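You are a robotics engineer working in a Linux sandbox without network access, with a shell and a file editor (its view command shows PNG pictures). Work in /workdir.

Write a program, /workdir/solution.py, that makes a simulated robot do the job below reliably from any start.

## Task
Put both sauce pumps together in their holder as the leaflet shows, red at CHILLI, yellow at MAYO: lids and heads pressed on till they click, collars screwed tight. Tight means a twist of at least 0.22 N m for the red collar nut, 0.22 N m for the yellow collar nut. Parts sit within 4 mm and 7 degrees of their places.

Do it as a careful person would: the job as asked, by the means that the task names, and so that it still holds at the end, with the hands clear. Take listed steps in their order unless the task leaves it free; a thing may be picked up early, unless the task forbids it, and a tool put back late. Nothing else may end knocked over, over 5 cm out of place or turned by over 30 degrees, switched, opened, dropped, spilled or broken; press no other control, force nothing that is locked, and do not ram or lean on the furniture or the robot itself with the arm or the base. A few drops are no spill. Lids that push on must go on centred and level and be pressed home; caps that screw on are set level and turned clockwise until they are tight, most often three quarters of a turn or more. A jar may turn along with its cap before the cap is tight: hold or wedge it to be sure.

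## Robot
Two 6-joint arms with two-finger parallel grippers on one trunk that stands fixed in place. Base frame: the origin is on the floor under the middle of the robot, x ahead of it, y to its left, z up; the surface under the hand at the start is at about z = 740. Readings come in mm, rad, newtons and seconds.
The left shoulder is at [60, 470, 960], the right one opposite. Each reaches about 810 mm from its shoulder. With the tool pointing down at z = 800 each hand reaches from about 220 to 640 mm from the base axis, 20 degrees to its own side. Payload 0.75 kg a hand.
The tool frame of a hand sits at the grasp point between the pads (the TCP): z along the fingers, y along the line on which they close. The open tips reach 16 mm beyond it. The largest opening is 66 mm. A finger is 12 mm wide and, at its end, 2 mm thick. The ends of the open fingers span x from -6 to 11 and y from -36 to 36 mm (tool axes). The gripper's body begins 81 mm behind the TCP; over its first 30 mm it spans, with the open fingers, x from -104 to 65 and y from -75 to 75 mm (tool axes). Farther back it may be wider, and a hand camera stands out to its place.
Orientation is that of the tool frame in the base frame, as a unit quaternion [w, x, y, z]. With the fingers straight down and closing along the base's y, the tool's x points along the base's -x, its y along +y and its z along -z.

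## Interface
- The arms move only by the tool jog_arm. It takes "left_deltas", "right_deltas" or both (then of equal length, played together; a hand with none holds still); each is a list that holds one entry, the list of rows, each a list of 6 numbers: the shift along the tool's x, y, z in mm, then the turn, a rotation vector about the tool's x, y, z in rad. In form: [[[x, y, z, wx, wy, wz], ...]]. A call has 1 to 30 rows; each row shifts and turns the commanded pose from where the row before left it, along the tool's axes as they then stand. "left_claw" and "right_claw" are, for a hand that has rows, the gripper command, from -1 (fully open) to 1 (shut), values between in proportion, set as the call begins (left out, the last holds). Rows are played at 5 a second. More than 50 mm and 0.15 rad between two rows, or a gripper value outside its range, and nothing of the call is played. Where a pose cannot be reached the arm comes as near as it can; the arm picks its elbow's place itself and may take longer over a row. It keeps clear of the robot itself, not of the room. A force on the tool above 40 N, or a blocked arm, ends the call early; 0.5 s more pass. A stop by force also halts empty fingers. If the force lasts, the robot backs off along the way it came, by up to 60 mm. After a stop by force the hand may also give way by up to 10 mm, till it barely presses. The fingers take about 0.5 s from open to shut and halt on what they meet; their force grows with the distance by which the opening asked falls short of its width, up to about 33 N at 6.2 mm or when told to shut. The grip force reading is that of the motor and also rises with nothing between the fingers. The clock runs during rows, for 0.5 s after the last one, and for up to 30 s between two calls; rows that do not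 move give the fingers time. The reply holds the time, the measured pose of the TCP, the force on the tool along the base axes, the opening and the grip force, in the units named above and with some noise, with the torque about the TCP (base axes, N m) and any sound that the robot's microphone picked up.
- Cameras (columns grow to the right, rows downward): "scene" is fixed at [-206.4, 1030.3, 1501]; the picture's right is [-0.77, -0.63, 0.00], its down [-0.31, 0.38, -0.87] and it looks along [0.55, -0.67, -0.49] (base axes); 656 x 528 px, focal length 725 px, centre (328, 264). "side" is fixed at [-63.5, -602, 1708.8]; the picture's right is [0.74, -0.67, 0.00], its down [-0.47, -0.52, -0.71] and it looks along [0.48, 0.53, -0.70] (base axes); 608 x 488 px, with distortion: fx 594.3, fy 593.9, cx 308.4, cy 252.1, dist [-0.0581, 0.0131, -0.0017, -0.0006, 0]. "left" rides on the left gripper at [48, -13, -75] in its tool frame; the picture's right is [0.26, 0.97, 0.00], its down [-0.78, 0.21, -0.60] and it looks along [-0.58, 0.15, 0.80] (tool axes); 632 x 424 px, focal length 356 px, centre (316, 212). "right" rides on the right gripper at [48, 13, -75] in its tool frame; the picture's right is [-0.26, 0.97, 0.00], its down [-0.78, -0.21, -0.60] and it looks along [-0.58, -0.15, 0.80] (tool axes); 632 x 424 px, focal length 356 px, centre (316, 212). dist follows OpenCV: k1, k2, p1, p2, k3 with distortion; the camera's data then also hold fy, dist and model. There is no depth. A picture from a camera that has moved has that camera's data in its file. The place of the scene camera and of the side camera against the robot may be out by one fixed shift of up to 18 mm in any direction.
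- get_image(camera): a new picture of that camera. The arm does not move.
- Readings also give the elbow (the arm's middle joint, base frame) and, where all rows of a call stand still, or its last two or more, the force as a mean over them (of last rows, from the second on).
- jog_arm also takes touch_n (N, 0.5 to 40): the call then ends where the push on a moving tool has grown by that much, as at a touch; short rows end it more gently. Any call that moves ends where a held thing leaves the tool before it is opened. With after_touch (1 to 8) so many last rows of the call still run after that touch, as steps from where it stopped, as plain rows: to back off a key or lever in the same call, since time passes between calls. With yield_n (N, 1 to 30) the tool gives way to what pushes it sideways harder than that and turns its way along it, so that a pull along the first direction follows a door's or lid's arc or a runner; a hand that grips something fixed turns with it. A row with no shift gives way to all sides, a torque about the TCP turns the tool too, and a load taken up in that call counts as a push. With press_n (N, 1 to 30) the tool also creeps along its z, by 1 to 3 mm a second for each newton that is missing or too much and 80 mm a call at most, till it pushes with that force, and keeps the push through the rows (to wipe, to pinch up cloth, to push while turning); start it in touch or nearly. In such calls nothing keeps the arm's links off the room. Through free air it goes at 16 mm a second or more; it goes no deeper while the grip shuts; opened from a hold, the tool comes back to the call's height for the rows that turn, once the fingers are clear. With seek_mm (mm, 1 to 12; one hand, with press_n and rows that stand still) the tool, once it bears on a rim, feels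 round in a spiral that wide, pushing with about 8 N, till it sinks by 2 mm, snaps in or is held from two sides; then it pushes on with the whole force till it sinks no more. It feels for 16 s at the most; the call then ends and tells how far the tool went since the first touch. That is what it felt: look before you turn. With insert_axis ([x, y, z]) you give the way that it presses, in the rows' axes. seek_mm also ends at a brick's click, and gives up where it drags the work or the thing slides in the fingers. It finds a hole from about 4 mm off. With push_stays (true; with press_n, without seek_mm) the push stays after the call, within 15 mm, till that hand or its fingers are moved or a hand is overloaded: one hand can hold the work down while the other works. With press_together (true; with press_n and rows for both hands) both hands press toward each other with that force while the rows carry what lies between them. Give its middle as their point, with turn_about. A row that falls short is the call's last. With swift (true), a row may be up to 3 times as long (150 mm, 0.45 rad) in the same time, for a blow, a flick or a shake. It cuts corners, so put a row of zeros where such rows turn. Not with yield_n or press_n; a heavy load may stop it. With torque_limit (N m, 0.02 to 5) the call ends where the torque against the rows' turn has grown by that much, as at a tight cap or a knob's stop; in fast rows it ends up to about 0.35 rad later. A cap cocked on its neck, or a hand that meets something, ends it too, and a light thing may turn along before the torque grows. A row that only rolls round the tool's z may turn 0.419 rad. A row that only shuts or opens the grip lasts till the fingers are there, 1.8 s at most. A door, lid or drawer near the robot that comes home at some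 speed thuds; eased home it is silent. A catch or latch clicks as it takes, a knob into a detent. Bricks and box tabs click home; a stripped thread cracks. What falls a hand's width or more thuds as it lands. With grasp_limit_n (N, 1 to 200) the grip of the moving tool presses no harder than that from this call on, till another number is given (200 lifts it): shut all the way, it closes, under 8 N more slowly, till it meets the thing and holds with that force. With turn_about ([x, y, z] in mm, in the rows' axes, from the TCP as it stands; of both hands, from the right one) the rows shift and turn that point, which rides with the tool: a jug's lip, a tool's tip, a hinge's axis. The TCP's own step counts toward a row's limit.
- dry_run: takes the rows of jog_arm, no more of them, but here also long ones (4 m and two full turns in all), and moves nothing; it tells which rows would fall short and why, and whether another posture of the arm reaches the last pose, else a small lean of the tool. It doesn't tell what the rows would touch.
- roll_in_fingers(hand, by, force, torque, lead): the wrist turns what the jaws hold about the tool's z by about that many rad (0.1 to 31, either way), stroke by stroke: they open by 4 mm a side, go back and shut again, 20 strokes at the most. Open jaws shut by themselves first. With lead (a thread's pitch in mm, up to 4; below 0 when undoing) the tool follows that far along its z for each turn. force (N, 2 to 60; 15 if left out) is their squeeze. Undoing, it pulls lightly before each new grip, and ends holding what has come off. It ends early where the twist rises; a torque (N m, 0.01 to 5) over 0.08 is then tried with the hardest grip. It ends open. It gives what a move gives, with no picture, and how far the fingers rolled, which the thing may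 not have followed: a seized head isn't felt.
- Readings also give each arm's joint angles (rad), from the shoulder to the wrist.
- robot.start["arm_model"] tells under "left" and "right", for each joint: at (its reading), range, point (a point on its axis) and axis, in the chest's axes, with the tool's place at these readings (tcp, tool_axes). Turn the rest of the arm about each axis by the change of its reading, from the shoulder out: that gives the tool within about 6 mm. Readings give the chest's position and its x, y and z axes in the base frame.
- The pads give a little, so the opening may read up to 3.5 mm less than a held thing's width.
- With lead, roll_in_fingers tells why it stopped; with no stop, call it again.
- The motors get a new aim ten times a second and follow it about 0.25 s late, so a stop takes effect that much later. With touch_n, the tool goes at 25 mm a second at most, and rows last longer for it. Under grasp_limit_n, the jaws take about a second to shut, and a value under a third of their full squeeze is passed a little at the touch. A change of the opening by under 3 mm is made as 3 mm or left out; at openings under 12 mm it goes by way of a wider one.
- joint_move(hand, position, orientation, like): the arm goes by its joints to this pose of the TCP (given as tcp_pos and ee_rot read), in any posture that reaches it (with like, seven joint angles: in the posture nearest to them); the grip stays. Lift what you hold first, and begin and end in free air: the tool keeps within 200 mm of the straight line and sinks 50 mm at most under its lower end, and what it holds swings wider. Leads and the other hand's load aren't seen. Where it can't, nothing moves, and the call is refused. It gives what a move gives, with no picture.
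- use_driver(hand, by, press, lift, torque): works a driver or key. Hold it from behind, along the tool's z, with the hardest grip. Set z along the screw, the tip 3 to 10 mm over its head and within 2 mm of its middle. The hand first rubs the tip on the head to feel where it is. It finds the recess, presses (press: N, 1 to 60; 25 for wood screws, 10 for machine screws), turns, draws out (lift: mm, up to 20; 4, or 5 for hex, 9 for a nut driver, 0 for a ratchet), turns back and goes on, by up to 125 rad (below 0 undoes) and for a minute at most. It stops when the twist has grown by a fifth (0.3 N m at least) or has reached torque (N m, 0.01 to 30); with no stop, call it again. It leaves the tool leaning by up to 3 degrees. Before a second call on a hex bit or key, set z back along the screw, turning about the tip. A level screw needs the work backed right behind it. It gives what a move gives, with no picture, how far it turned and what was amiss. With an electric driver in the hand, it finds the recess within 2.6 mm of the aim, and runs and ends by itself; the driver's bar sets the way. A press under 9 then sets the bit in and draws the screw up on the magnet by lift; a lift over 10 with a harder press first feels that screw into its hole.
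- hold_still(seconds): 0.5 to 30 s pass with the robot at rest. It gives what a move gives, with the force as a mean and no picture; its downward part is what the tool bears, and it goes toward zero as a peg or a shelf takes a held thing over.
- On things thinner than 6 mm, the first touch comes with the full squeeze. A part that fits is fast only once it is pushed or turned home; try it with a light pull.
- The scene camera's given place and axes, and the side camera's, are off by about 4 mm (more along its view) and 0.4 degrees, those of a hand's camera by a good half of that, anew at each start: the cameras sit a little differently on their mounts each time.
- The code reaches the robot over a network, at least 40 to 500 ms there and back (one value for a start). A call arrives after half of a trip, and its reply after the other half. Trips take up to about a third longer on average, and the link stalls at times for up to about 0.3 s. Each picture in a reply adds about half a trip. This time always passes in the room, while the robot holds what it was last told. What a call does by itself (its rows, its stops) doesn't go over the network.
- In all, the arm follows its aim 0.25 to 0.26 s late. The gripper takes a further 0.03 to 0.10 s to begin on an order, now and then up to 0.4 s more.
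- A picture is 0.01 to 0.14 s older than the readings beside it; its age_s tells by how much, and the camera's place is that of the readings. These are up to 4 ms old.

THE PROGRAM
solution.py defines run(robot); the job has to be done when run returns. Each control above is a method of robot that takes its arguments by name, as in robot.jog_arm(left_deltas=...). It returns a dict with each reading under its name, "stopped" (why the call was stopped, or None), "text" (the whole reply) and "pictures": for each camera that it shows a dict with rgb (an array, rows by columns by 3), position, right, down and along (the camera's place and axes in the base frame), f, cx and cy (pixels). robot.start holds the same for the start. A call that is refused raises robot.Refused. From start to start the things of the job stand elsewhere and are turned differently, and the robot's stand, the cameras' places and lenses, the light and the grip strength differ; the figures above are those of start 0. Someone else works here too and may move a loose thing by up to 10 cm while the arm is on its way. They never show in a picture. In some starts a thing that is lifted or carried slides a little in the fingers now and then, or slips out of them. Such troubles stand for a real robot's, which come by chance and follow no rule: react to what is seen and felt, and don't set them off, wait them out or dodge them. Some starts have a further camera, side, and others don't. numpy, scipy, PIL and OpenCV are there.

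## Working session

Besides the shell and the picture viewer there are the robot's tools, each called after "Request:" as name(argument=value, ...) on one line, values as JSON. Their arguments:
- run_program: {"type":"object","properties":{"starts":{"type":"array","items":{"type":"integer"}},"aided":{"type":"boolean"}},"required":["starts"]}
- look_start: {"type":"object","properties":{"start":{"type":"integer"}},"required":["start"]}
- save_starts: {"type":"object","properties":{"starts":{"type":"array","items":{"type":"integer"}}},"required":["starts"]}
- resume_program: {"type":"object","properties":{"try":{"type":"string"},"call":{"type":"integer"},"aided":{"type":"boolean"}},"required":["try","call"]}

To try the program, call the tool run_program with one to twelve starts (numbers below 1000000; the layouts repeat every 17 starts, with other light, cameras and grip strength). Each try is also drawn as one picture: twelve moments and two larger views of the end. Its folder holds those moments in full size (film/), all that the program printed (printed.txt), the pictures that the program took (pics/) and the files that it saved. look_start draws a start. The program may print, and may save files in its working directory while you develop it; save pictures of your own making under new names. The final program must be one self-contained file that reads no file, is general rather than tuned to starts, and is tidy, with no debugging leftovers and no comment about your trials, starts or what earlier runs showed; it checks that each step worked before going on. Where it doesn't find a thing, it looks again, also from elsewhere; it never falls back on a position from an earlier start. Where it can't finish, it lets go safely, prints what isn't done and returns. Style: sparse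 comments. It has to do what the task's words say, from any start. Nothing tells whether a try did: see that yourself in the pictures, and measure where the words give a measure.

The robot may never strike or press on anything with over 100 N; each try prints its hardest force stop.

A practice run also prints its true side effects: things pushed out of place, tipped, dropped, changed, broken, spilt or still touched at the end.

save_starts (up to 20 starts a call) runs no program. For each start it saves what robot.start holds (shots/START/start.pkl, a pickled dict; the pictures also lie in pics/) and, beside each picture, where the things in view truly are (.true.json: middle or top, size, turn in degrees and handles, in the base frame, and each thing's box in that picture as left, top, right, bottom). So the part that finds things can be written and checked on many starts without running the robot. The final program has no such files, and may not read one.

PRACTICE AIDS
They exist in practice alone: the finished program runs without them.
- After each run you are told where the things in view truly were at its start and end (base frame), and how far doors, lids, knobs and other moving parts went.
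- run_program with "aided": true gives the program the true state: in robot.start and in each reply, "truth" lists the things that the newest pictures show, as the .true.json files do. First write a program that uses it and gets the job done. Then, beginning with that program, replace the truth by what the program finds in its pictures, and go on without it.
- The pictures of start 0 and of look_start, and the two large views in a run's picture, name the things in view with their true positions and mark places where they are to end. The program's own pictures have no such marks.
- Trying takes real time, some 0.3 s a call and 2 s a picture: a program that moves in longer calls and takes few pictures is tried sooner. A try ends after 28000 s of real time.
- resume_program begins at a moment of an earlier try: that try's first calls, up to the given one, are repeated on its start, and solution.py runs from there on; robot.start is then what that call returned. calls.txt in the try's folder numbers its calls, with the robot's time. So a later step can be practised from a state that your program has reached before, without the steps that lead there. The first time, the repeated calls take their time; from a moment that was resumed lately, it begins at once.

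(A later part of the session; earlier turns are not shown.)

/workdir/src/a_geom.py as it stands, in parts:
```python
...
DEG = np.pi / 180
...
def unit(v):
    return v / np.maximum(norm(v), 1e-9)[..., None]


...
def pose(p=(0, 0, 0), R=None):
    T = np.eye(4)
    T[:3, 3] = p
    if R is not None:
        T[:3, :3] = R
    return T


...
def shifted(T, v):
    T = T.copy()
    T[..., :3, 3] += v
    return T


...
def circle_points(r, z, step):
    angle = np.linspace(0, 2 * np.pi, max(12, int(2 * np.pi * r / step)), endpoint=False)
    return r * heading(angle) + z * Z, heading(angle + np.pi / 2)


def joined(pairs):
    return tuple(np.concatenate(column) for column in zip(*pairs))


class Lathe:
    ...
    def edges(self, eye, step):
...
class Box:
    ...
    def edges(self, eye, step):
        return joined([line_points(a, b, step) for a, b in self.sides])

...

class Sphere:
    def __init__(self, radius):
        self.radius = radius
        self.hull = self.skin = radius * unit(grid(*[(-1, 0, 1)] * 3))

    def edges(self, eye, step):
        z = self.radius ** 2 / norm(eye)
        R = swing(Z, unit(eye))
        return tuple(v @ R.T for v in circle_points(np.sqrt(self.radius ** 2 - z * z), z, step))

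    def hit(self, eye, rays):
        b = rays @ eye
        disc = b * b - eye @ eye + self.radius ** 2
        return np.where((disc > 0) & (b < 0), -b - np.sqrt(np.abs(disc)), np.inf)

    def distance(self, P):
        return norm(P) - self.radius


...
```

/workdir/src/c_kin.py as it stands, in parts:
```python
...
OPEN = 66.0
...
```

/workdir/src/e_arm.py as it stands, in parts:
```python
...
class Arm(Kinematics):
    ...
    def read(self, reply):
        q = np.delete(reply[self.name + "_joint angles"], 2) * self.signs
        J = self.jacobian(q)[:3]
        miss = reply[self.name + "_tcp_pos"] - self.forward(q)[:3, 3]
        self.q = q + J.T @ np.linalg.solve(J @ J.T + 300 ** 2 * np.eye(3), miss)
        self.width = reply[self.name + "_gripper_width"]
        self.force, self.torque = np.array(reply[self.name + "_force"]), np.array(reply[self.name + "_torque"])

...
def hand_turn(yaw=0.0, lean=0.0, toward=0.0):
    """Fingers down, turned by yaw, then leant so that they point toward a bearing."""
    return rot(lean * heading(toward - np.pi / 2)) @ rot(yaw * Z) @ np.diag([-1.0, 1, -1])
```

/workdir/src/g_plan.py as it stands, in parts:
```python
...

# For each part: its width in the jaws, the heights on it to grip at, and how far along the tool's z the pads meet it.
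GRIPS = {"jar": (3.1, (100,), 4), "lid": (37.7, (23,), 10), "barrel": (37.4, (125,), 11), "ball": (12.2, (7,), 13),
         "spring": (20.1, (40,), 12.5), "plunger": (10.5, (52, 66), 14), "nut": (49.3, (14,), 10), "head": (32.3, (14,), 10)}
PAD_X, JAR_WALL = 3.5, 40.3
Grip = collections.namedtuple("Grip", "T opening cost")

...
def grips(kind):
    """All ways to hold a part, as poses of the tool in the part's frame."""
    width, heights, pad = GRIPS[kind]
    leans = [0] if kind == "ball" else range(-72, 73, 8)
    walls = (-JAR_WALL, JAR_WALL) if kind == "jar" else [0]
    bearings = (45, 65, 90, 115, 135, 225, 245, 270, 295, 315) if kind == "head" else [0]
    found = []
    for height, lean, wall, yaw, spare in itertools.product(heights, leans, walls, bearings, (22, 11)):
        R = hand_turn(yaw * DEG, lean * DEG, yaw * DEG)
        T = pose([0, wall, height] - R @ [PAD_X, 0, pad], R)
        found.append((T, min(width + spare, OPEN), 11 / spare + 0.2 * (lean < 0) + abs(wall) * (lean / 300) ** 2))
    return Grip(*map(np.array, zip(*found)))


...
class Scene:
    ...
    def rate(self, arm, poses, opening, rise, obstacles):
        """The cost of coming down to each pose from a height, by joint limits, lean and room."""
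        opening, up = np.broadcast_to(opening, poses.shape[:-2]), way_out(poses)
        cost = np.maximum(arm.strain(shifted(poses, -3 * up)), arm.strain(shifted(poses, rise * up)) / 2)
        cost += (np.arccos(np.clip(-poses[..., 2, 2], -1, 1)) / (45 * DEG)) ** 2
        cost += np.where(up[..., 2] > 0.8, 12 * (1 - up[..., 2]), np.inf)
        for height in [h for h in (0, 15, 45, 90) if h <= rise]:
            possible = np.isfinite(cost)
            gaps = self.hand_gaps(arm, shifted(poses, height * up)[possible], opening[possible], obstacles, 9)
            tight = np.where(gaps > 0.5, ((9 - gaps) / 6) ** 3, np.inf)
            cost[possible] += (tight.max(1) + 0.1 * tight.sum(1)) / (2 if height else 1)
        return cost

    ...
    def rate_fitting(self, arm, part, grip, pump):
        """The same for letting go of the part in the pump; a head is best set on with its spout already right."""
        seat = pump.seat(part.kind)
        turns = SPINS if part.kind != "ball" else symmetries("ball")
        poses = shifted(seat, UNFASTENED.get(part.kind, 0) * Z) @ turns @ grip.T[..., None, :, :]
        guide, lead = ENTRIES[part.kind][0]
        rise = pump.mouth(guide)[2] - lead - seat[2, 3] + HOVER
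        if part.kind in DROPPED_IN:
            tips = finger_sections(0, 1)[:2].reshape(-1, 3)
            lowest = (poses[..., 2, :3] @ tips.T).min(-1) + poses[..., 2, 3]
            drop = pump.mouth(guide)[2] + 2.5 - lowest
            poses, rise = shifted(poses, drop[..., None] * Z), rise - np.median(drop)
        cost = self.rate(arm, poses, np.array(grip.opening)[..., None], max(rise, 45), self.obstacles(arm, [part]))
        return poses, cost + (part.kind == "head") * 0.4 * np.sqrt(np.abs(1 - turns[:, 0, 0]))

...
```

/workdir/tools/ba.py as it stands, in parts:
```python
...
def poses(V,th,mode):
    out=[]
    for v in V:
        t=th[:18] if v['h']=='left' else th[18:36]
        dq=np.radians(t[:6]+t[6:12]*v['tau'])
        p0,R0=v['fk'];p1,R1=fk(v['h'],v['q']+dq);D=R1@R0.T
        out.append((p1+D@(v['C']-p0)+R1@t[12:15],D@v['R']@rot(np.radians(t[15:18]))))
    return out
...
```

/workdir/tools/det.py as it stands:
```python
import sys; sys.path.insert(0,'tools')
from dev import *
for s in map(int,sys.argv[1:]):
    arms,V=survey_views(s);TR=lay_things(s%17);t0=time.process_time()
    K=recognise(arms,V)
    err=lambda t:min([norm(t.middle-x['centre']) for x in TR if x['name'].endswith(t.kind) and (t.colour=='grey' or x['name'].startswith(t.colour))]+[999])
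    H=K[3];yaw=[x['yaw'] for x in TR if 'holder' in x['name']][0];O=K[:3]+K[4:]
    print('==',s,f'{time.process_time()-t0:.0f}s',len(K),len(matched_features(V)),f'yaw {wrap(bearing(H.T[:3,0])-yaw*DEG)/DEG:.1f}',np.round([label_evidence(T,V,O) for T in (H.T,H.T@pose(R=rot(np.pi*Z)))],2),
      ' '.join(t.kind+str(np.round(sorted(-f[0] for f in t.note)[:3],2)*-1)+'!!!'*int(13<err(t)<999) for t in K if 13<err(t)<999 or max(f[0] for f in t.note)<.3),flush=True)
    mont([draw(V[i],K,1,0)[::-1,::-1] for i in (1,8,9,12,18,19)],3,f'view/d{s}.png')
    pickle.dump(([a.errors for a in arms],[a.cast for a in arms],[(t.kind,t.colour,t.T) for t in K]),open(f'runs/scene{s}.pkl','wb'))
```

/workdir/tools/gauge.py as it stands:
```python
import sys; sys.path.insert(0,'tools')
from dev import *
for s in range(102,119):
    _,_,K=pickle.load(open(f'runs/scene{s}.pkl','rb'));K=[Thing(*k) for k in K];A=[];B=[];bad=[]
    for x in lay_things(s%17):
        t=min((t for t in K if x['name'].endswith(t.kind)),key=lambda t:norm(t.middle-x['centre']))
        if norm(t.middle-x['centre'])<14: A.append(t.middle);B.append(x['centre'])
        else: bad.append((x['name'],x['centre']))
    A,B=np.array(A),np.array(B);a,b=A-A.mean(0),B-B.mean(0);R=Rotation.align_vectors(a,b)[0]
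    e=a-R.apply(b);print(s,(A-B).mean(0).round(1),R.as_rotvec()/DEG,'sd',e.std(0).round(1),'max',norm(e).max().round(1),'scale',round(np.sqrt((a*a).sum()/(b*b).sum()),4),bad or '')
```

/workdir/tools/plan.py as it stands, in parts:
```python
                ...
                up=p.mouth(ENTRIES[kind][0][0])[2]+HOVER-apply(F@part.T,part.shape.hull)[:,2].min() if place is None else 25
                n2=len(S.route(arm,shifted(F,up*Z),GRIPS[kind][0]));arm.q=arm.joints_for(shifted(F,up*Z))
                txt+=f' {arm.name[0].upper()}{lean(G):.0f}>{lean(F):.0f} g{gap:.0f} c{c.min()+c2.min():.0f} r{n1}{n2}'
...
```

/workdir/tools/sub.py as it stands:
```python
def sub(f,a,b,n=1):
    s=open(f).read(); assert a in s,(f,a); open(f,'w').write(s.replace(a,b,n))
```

View /workdir/view/a.png

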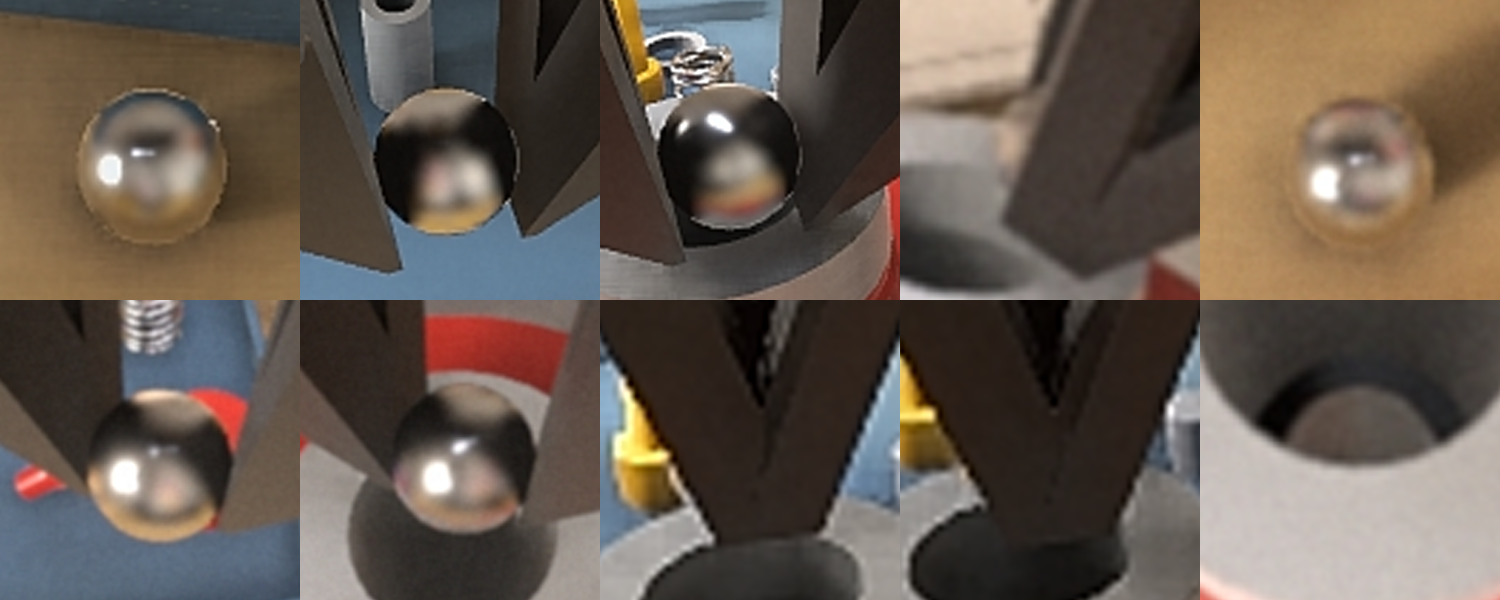

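```bash
cd /workdir && python3 - <<'E'
import sys; sys.path.insert(0,'/workdir/tools')
from sub import sub
f='src/a_geom.py'
sub(f,'''class Sphere:
''','''class Sphere:
    """A mirror ball; the horizon that it reflects is one of its edges."""

''')
sub(f,'''        return tuple(v @ R.T for v in circle_points(np.sqrt(self.radius ** 2 - z * z), z, step))
''','''        level, along = circle_points(1, 0, step / self.radius)
        horizon = unit(level + unit(eye))
        return joined([[v @ R.T for v in circle_points(np.sqrt(self.radius ** 2 - z * z), z, step)],
                       [self.radius * horizon, unit(unit(level + 0.01 * along + unit(eye)) - horizon)]])
''')
f='src/g_plan.py'
s=open(f).read()
a=s.index('# For each part: its width');b=s.index('PAD_X, JAR_WALL')
s=s[:a]+'''# Where each part may be gripped: the height on it, its width there, and how far along the tool's z the pads meet it.
GRIPS = {"jar": [(100, 3.1, 4)], "lid": [(23, 37.7, 10)], "ball": [(7, 12.2, 13)], "nut": [(14, 49.3, 10)],
         "barrel": [(125, 37.4, 11), (100, 28.4, 11), (75, 28.4, 11)], "spring": [(40, 20.1, 12.5), (24, 20.1, 12.5)],
         "plunger": [(66, 10.5, 14), (52, 10.5, 14), (35, 10.5, 14)], "head": [(14, 32.3, 10)]}
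'''+s[b:]
a=s.index('    width, heights, pad = GRIPS[kind]');b=s.index('    return Grip(*map')
s=s[:a]+'''    leans = [0] if kind == "ball" else range(-136, 137, 8) if kind in LYING_TILTS else range(-72, 73, 8)
    walls = (-JAR_WALL, JAR_WALL) if kind == "jar" else [0]
    bearings = (45, 65, 90, 115, 135, 225, 245, 270, 295, 315) if kind == "head" else [0]
    found = []
    for (height, width, pad), lean, wall, yaw, spare in itertools.product(GRIPS[kind], leans, walls, bearings, (22, 11)):
        R = hand_turn(yaw * DEG, lean * DEG, yaw * DEG)
        cost = 11 / spare + 0.2 * (lean < 0) + abs(wall) * (lean / 300) ** 2 + (GRIPS[kind][0][0] - height) / 40
        found.append((pose([0, wall, height] - R @ [PAD_X, 0, pad], R), width, min(width + spare, OPEN), cost))
'''+s[b:]
open(f,'w').write(s)
sub(f,'"T opening cost"','"T width opening cost"')
sub(f,'''        cost += (np.arccos(np.clip(-poses[..., 2, 2], -1, 1)) / (45 * DEG)) ** 2
        cost += np.where''','''        lean = np.arccos(np.clip(-poses[..., 2, 2], -1, 1)) / (45 * DEG)
        cost += lean ** 2 + lean ** 4 / 4 + np.where''')
sub(f,'rise - np.median(drop)','rise - drop')
sub(f,'max(rise, 45)','np.maximum(rise, 45)')
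sub(f,'shifted(poses, rise * up)','shifted(poses, np.array(rise)[..., None] * up)')
sub(f,'if h <= rise]','if h <= np.max(rise)]')
sub('tools/plan.py','GRIPS[kind][0]','g.width')
E
(python3 tools/det.py 102 103 104 105 106 107 108 109 110 > /tmp/a.txt & python3 tools/det.py 111 112 113 114 115 116 117 118 > /tmp/b.txt; wait); cat /tmp/a.txt /tmp/b.txt | python3 -c "
import sys,re
for l in sys.stdin: print(l[:28],re.findall(r'ball\[.*?\]!*|\w+\[[^]]*\]!!!',l))"; python3 tools/gauge.py | tail -20
```

```text
== 102 37s 20 27 yaw -0.8 [0 []
== 103 37s 20 22 yaw 0.5 [0. ['ball[0.24 0.15 0.12]']
== 104 40s 20 33 yaw 0.3 [0. ['ball[0.12 0.12 0.11]!!!']
== 105 43s 20 37 yaw -0.5 [0 ['ball[0.25 0.17 0.1 ]']
== 106 48s 20 22 yaw 0.3 [0. ['ball[0.29 0.08 0.05]']
== 107 33s 20 27 yaw -0.2 [0 []
== 108 29s 20 33 yaw -0.5 [0 []
== 109 38s 20 28 yaw -0.0 [0 []
== 110 39s 20 32 yaw -0.2 [0 []
== 111 38s 20 34 yaw 0.5 [0. []
== 112 39s 20 28 yaw 0.5 [0. ['ball[0.26 0.14 0.05]']
== 113 38s 20 19 yaw -0.8 [0 []
== 114 43s 20 33 yaw -0.3 [0 ['ball[0.22 0.11 0.07]']
== 115 45s 20 33 yaw -0.2 [0 ['ball[0.23 0.18 0.07]']
== 116 34s 20 31 yaw 0.1 [0. ['ball[0.21 0.17 0.09]']
== 117 30s 20 19 yaw -0.6 [0 []
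== 118 37s 20 28 yaw 0.6 [0. []
102 [-3.  -3.7  0.2] [ 0.02 -0.06 -0.33] sd [0.6 0.6 0.3] max 1.5 scale 1.0019 
103 [2.7 3.7 0.1] [-0.03  0.01  0.49] sd [0.5 0.6 0.3] max 1.5 scale 1.0014 
104 [-3.2  1.1 -0. ] [0.01 0.06 0.1 ] sd [0.6 0.9 0.3] max 2.0 scale 1.0023 [('valve ball', [479.0, -312.0, 747.0])]
105 [-0.5  2.1  0.1] [-0.01  0.11  0.13] sd [0.6 0.5 0.3] max 1.4 scale 1.0007 
106 [-0.4  1.2  0.2] [ 0.1  -0.06  0.4 ] sd [0.3 0.4 0.7] max 1.7 scale 0.9992 
107 [-8.9  0.1  0.1] [-0.03 -0.19  0.07] sd [0.5 0.4 0.3] max 1.1 scale 1.0007 
108 [ 1.  -0.6  0.2] [ 0.   -0.02  0.03] sd [0.3 0.4 0.3] max 1.0 scale 1.0005 
109 [-1.  -3.4 -0.2] [0.13 0.26 0.04] sd [0.3 0.4 0.7] max 1.7 scale 1.0008 
110 [ 1.3 -7.2  0.1] [-0.04 -0.12 -0.8 ] sd [0.5 0.6 0.4] max 1.6 scale 1.0012 
111 [7.5 3.6 0.4] [ 0.04 -0.12  0.21] sd [0.7 0.6 0.4] max 1.9 scale 1.0005 
112 [-1.9  0.4  0. ] [0.06 0.17 0.04] sd [0.5 0.9 0.4] max 1.8 scale 1.0026 
113 [-5.3 -1.8  0.1] [-0.01  0.03 -0.2 ] sd [0.5 0.7 0.3] max 1.7 scale 1.0019 
114 [ 1.4 -0.9  0. ] [ 0.05  0.17 -0.25] sd [0.4 0.4 0.5] max 1.5 scale 1.0006 
115 [-0.4  4.1  0.1] [0.04 0.01 0.49] sd [0.6 0.8 0.5] max 1.6 scale 0.9991 
116 [-0.3 -4.2  0.5] [ 0.05 -0.04 -0.29] sd [1.  0.7 0.4] max 4.3 scale 0.9988 
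117 [ 2.5  1.  -0.3] [-0.04  0.33  0.01] sd [0.6 1.3 0.5] max 2.1 scale 1.0038 
118 [-0.3 -0.1  0.2] [-0.03  0.04 -0.05] sd [0.5 0.3 0.3] max 1.4 scale 1.0004 
```

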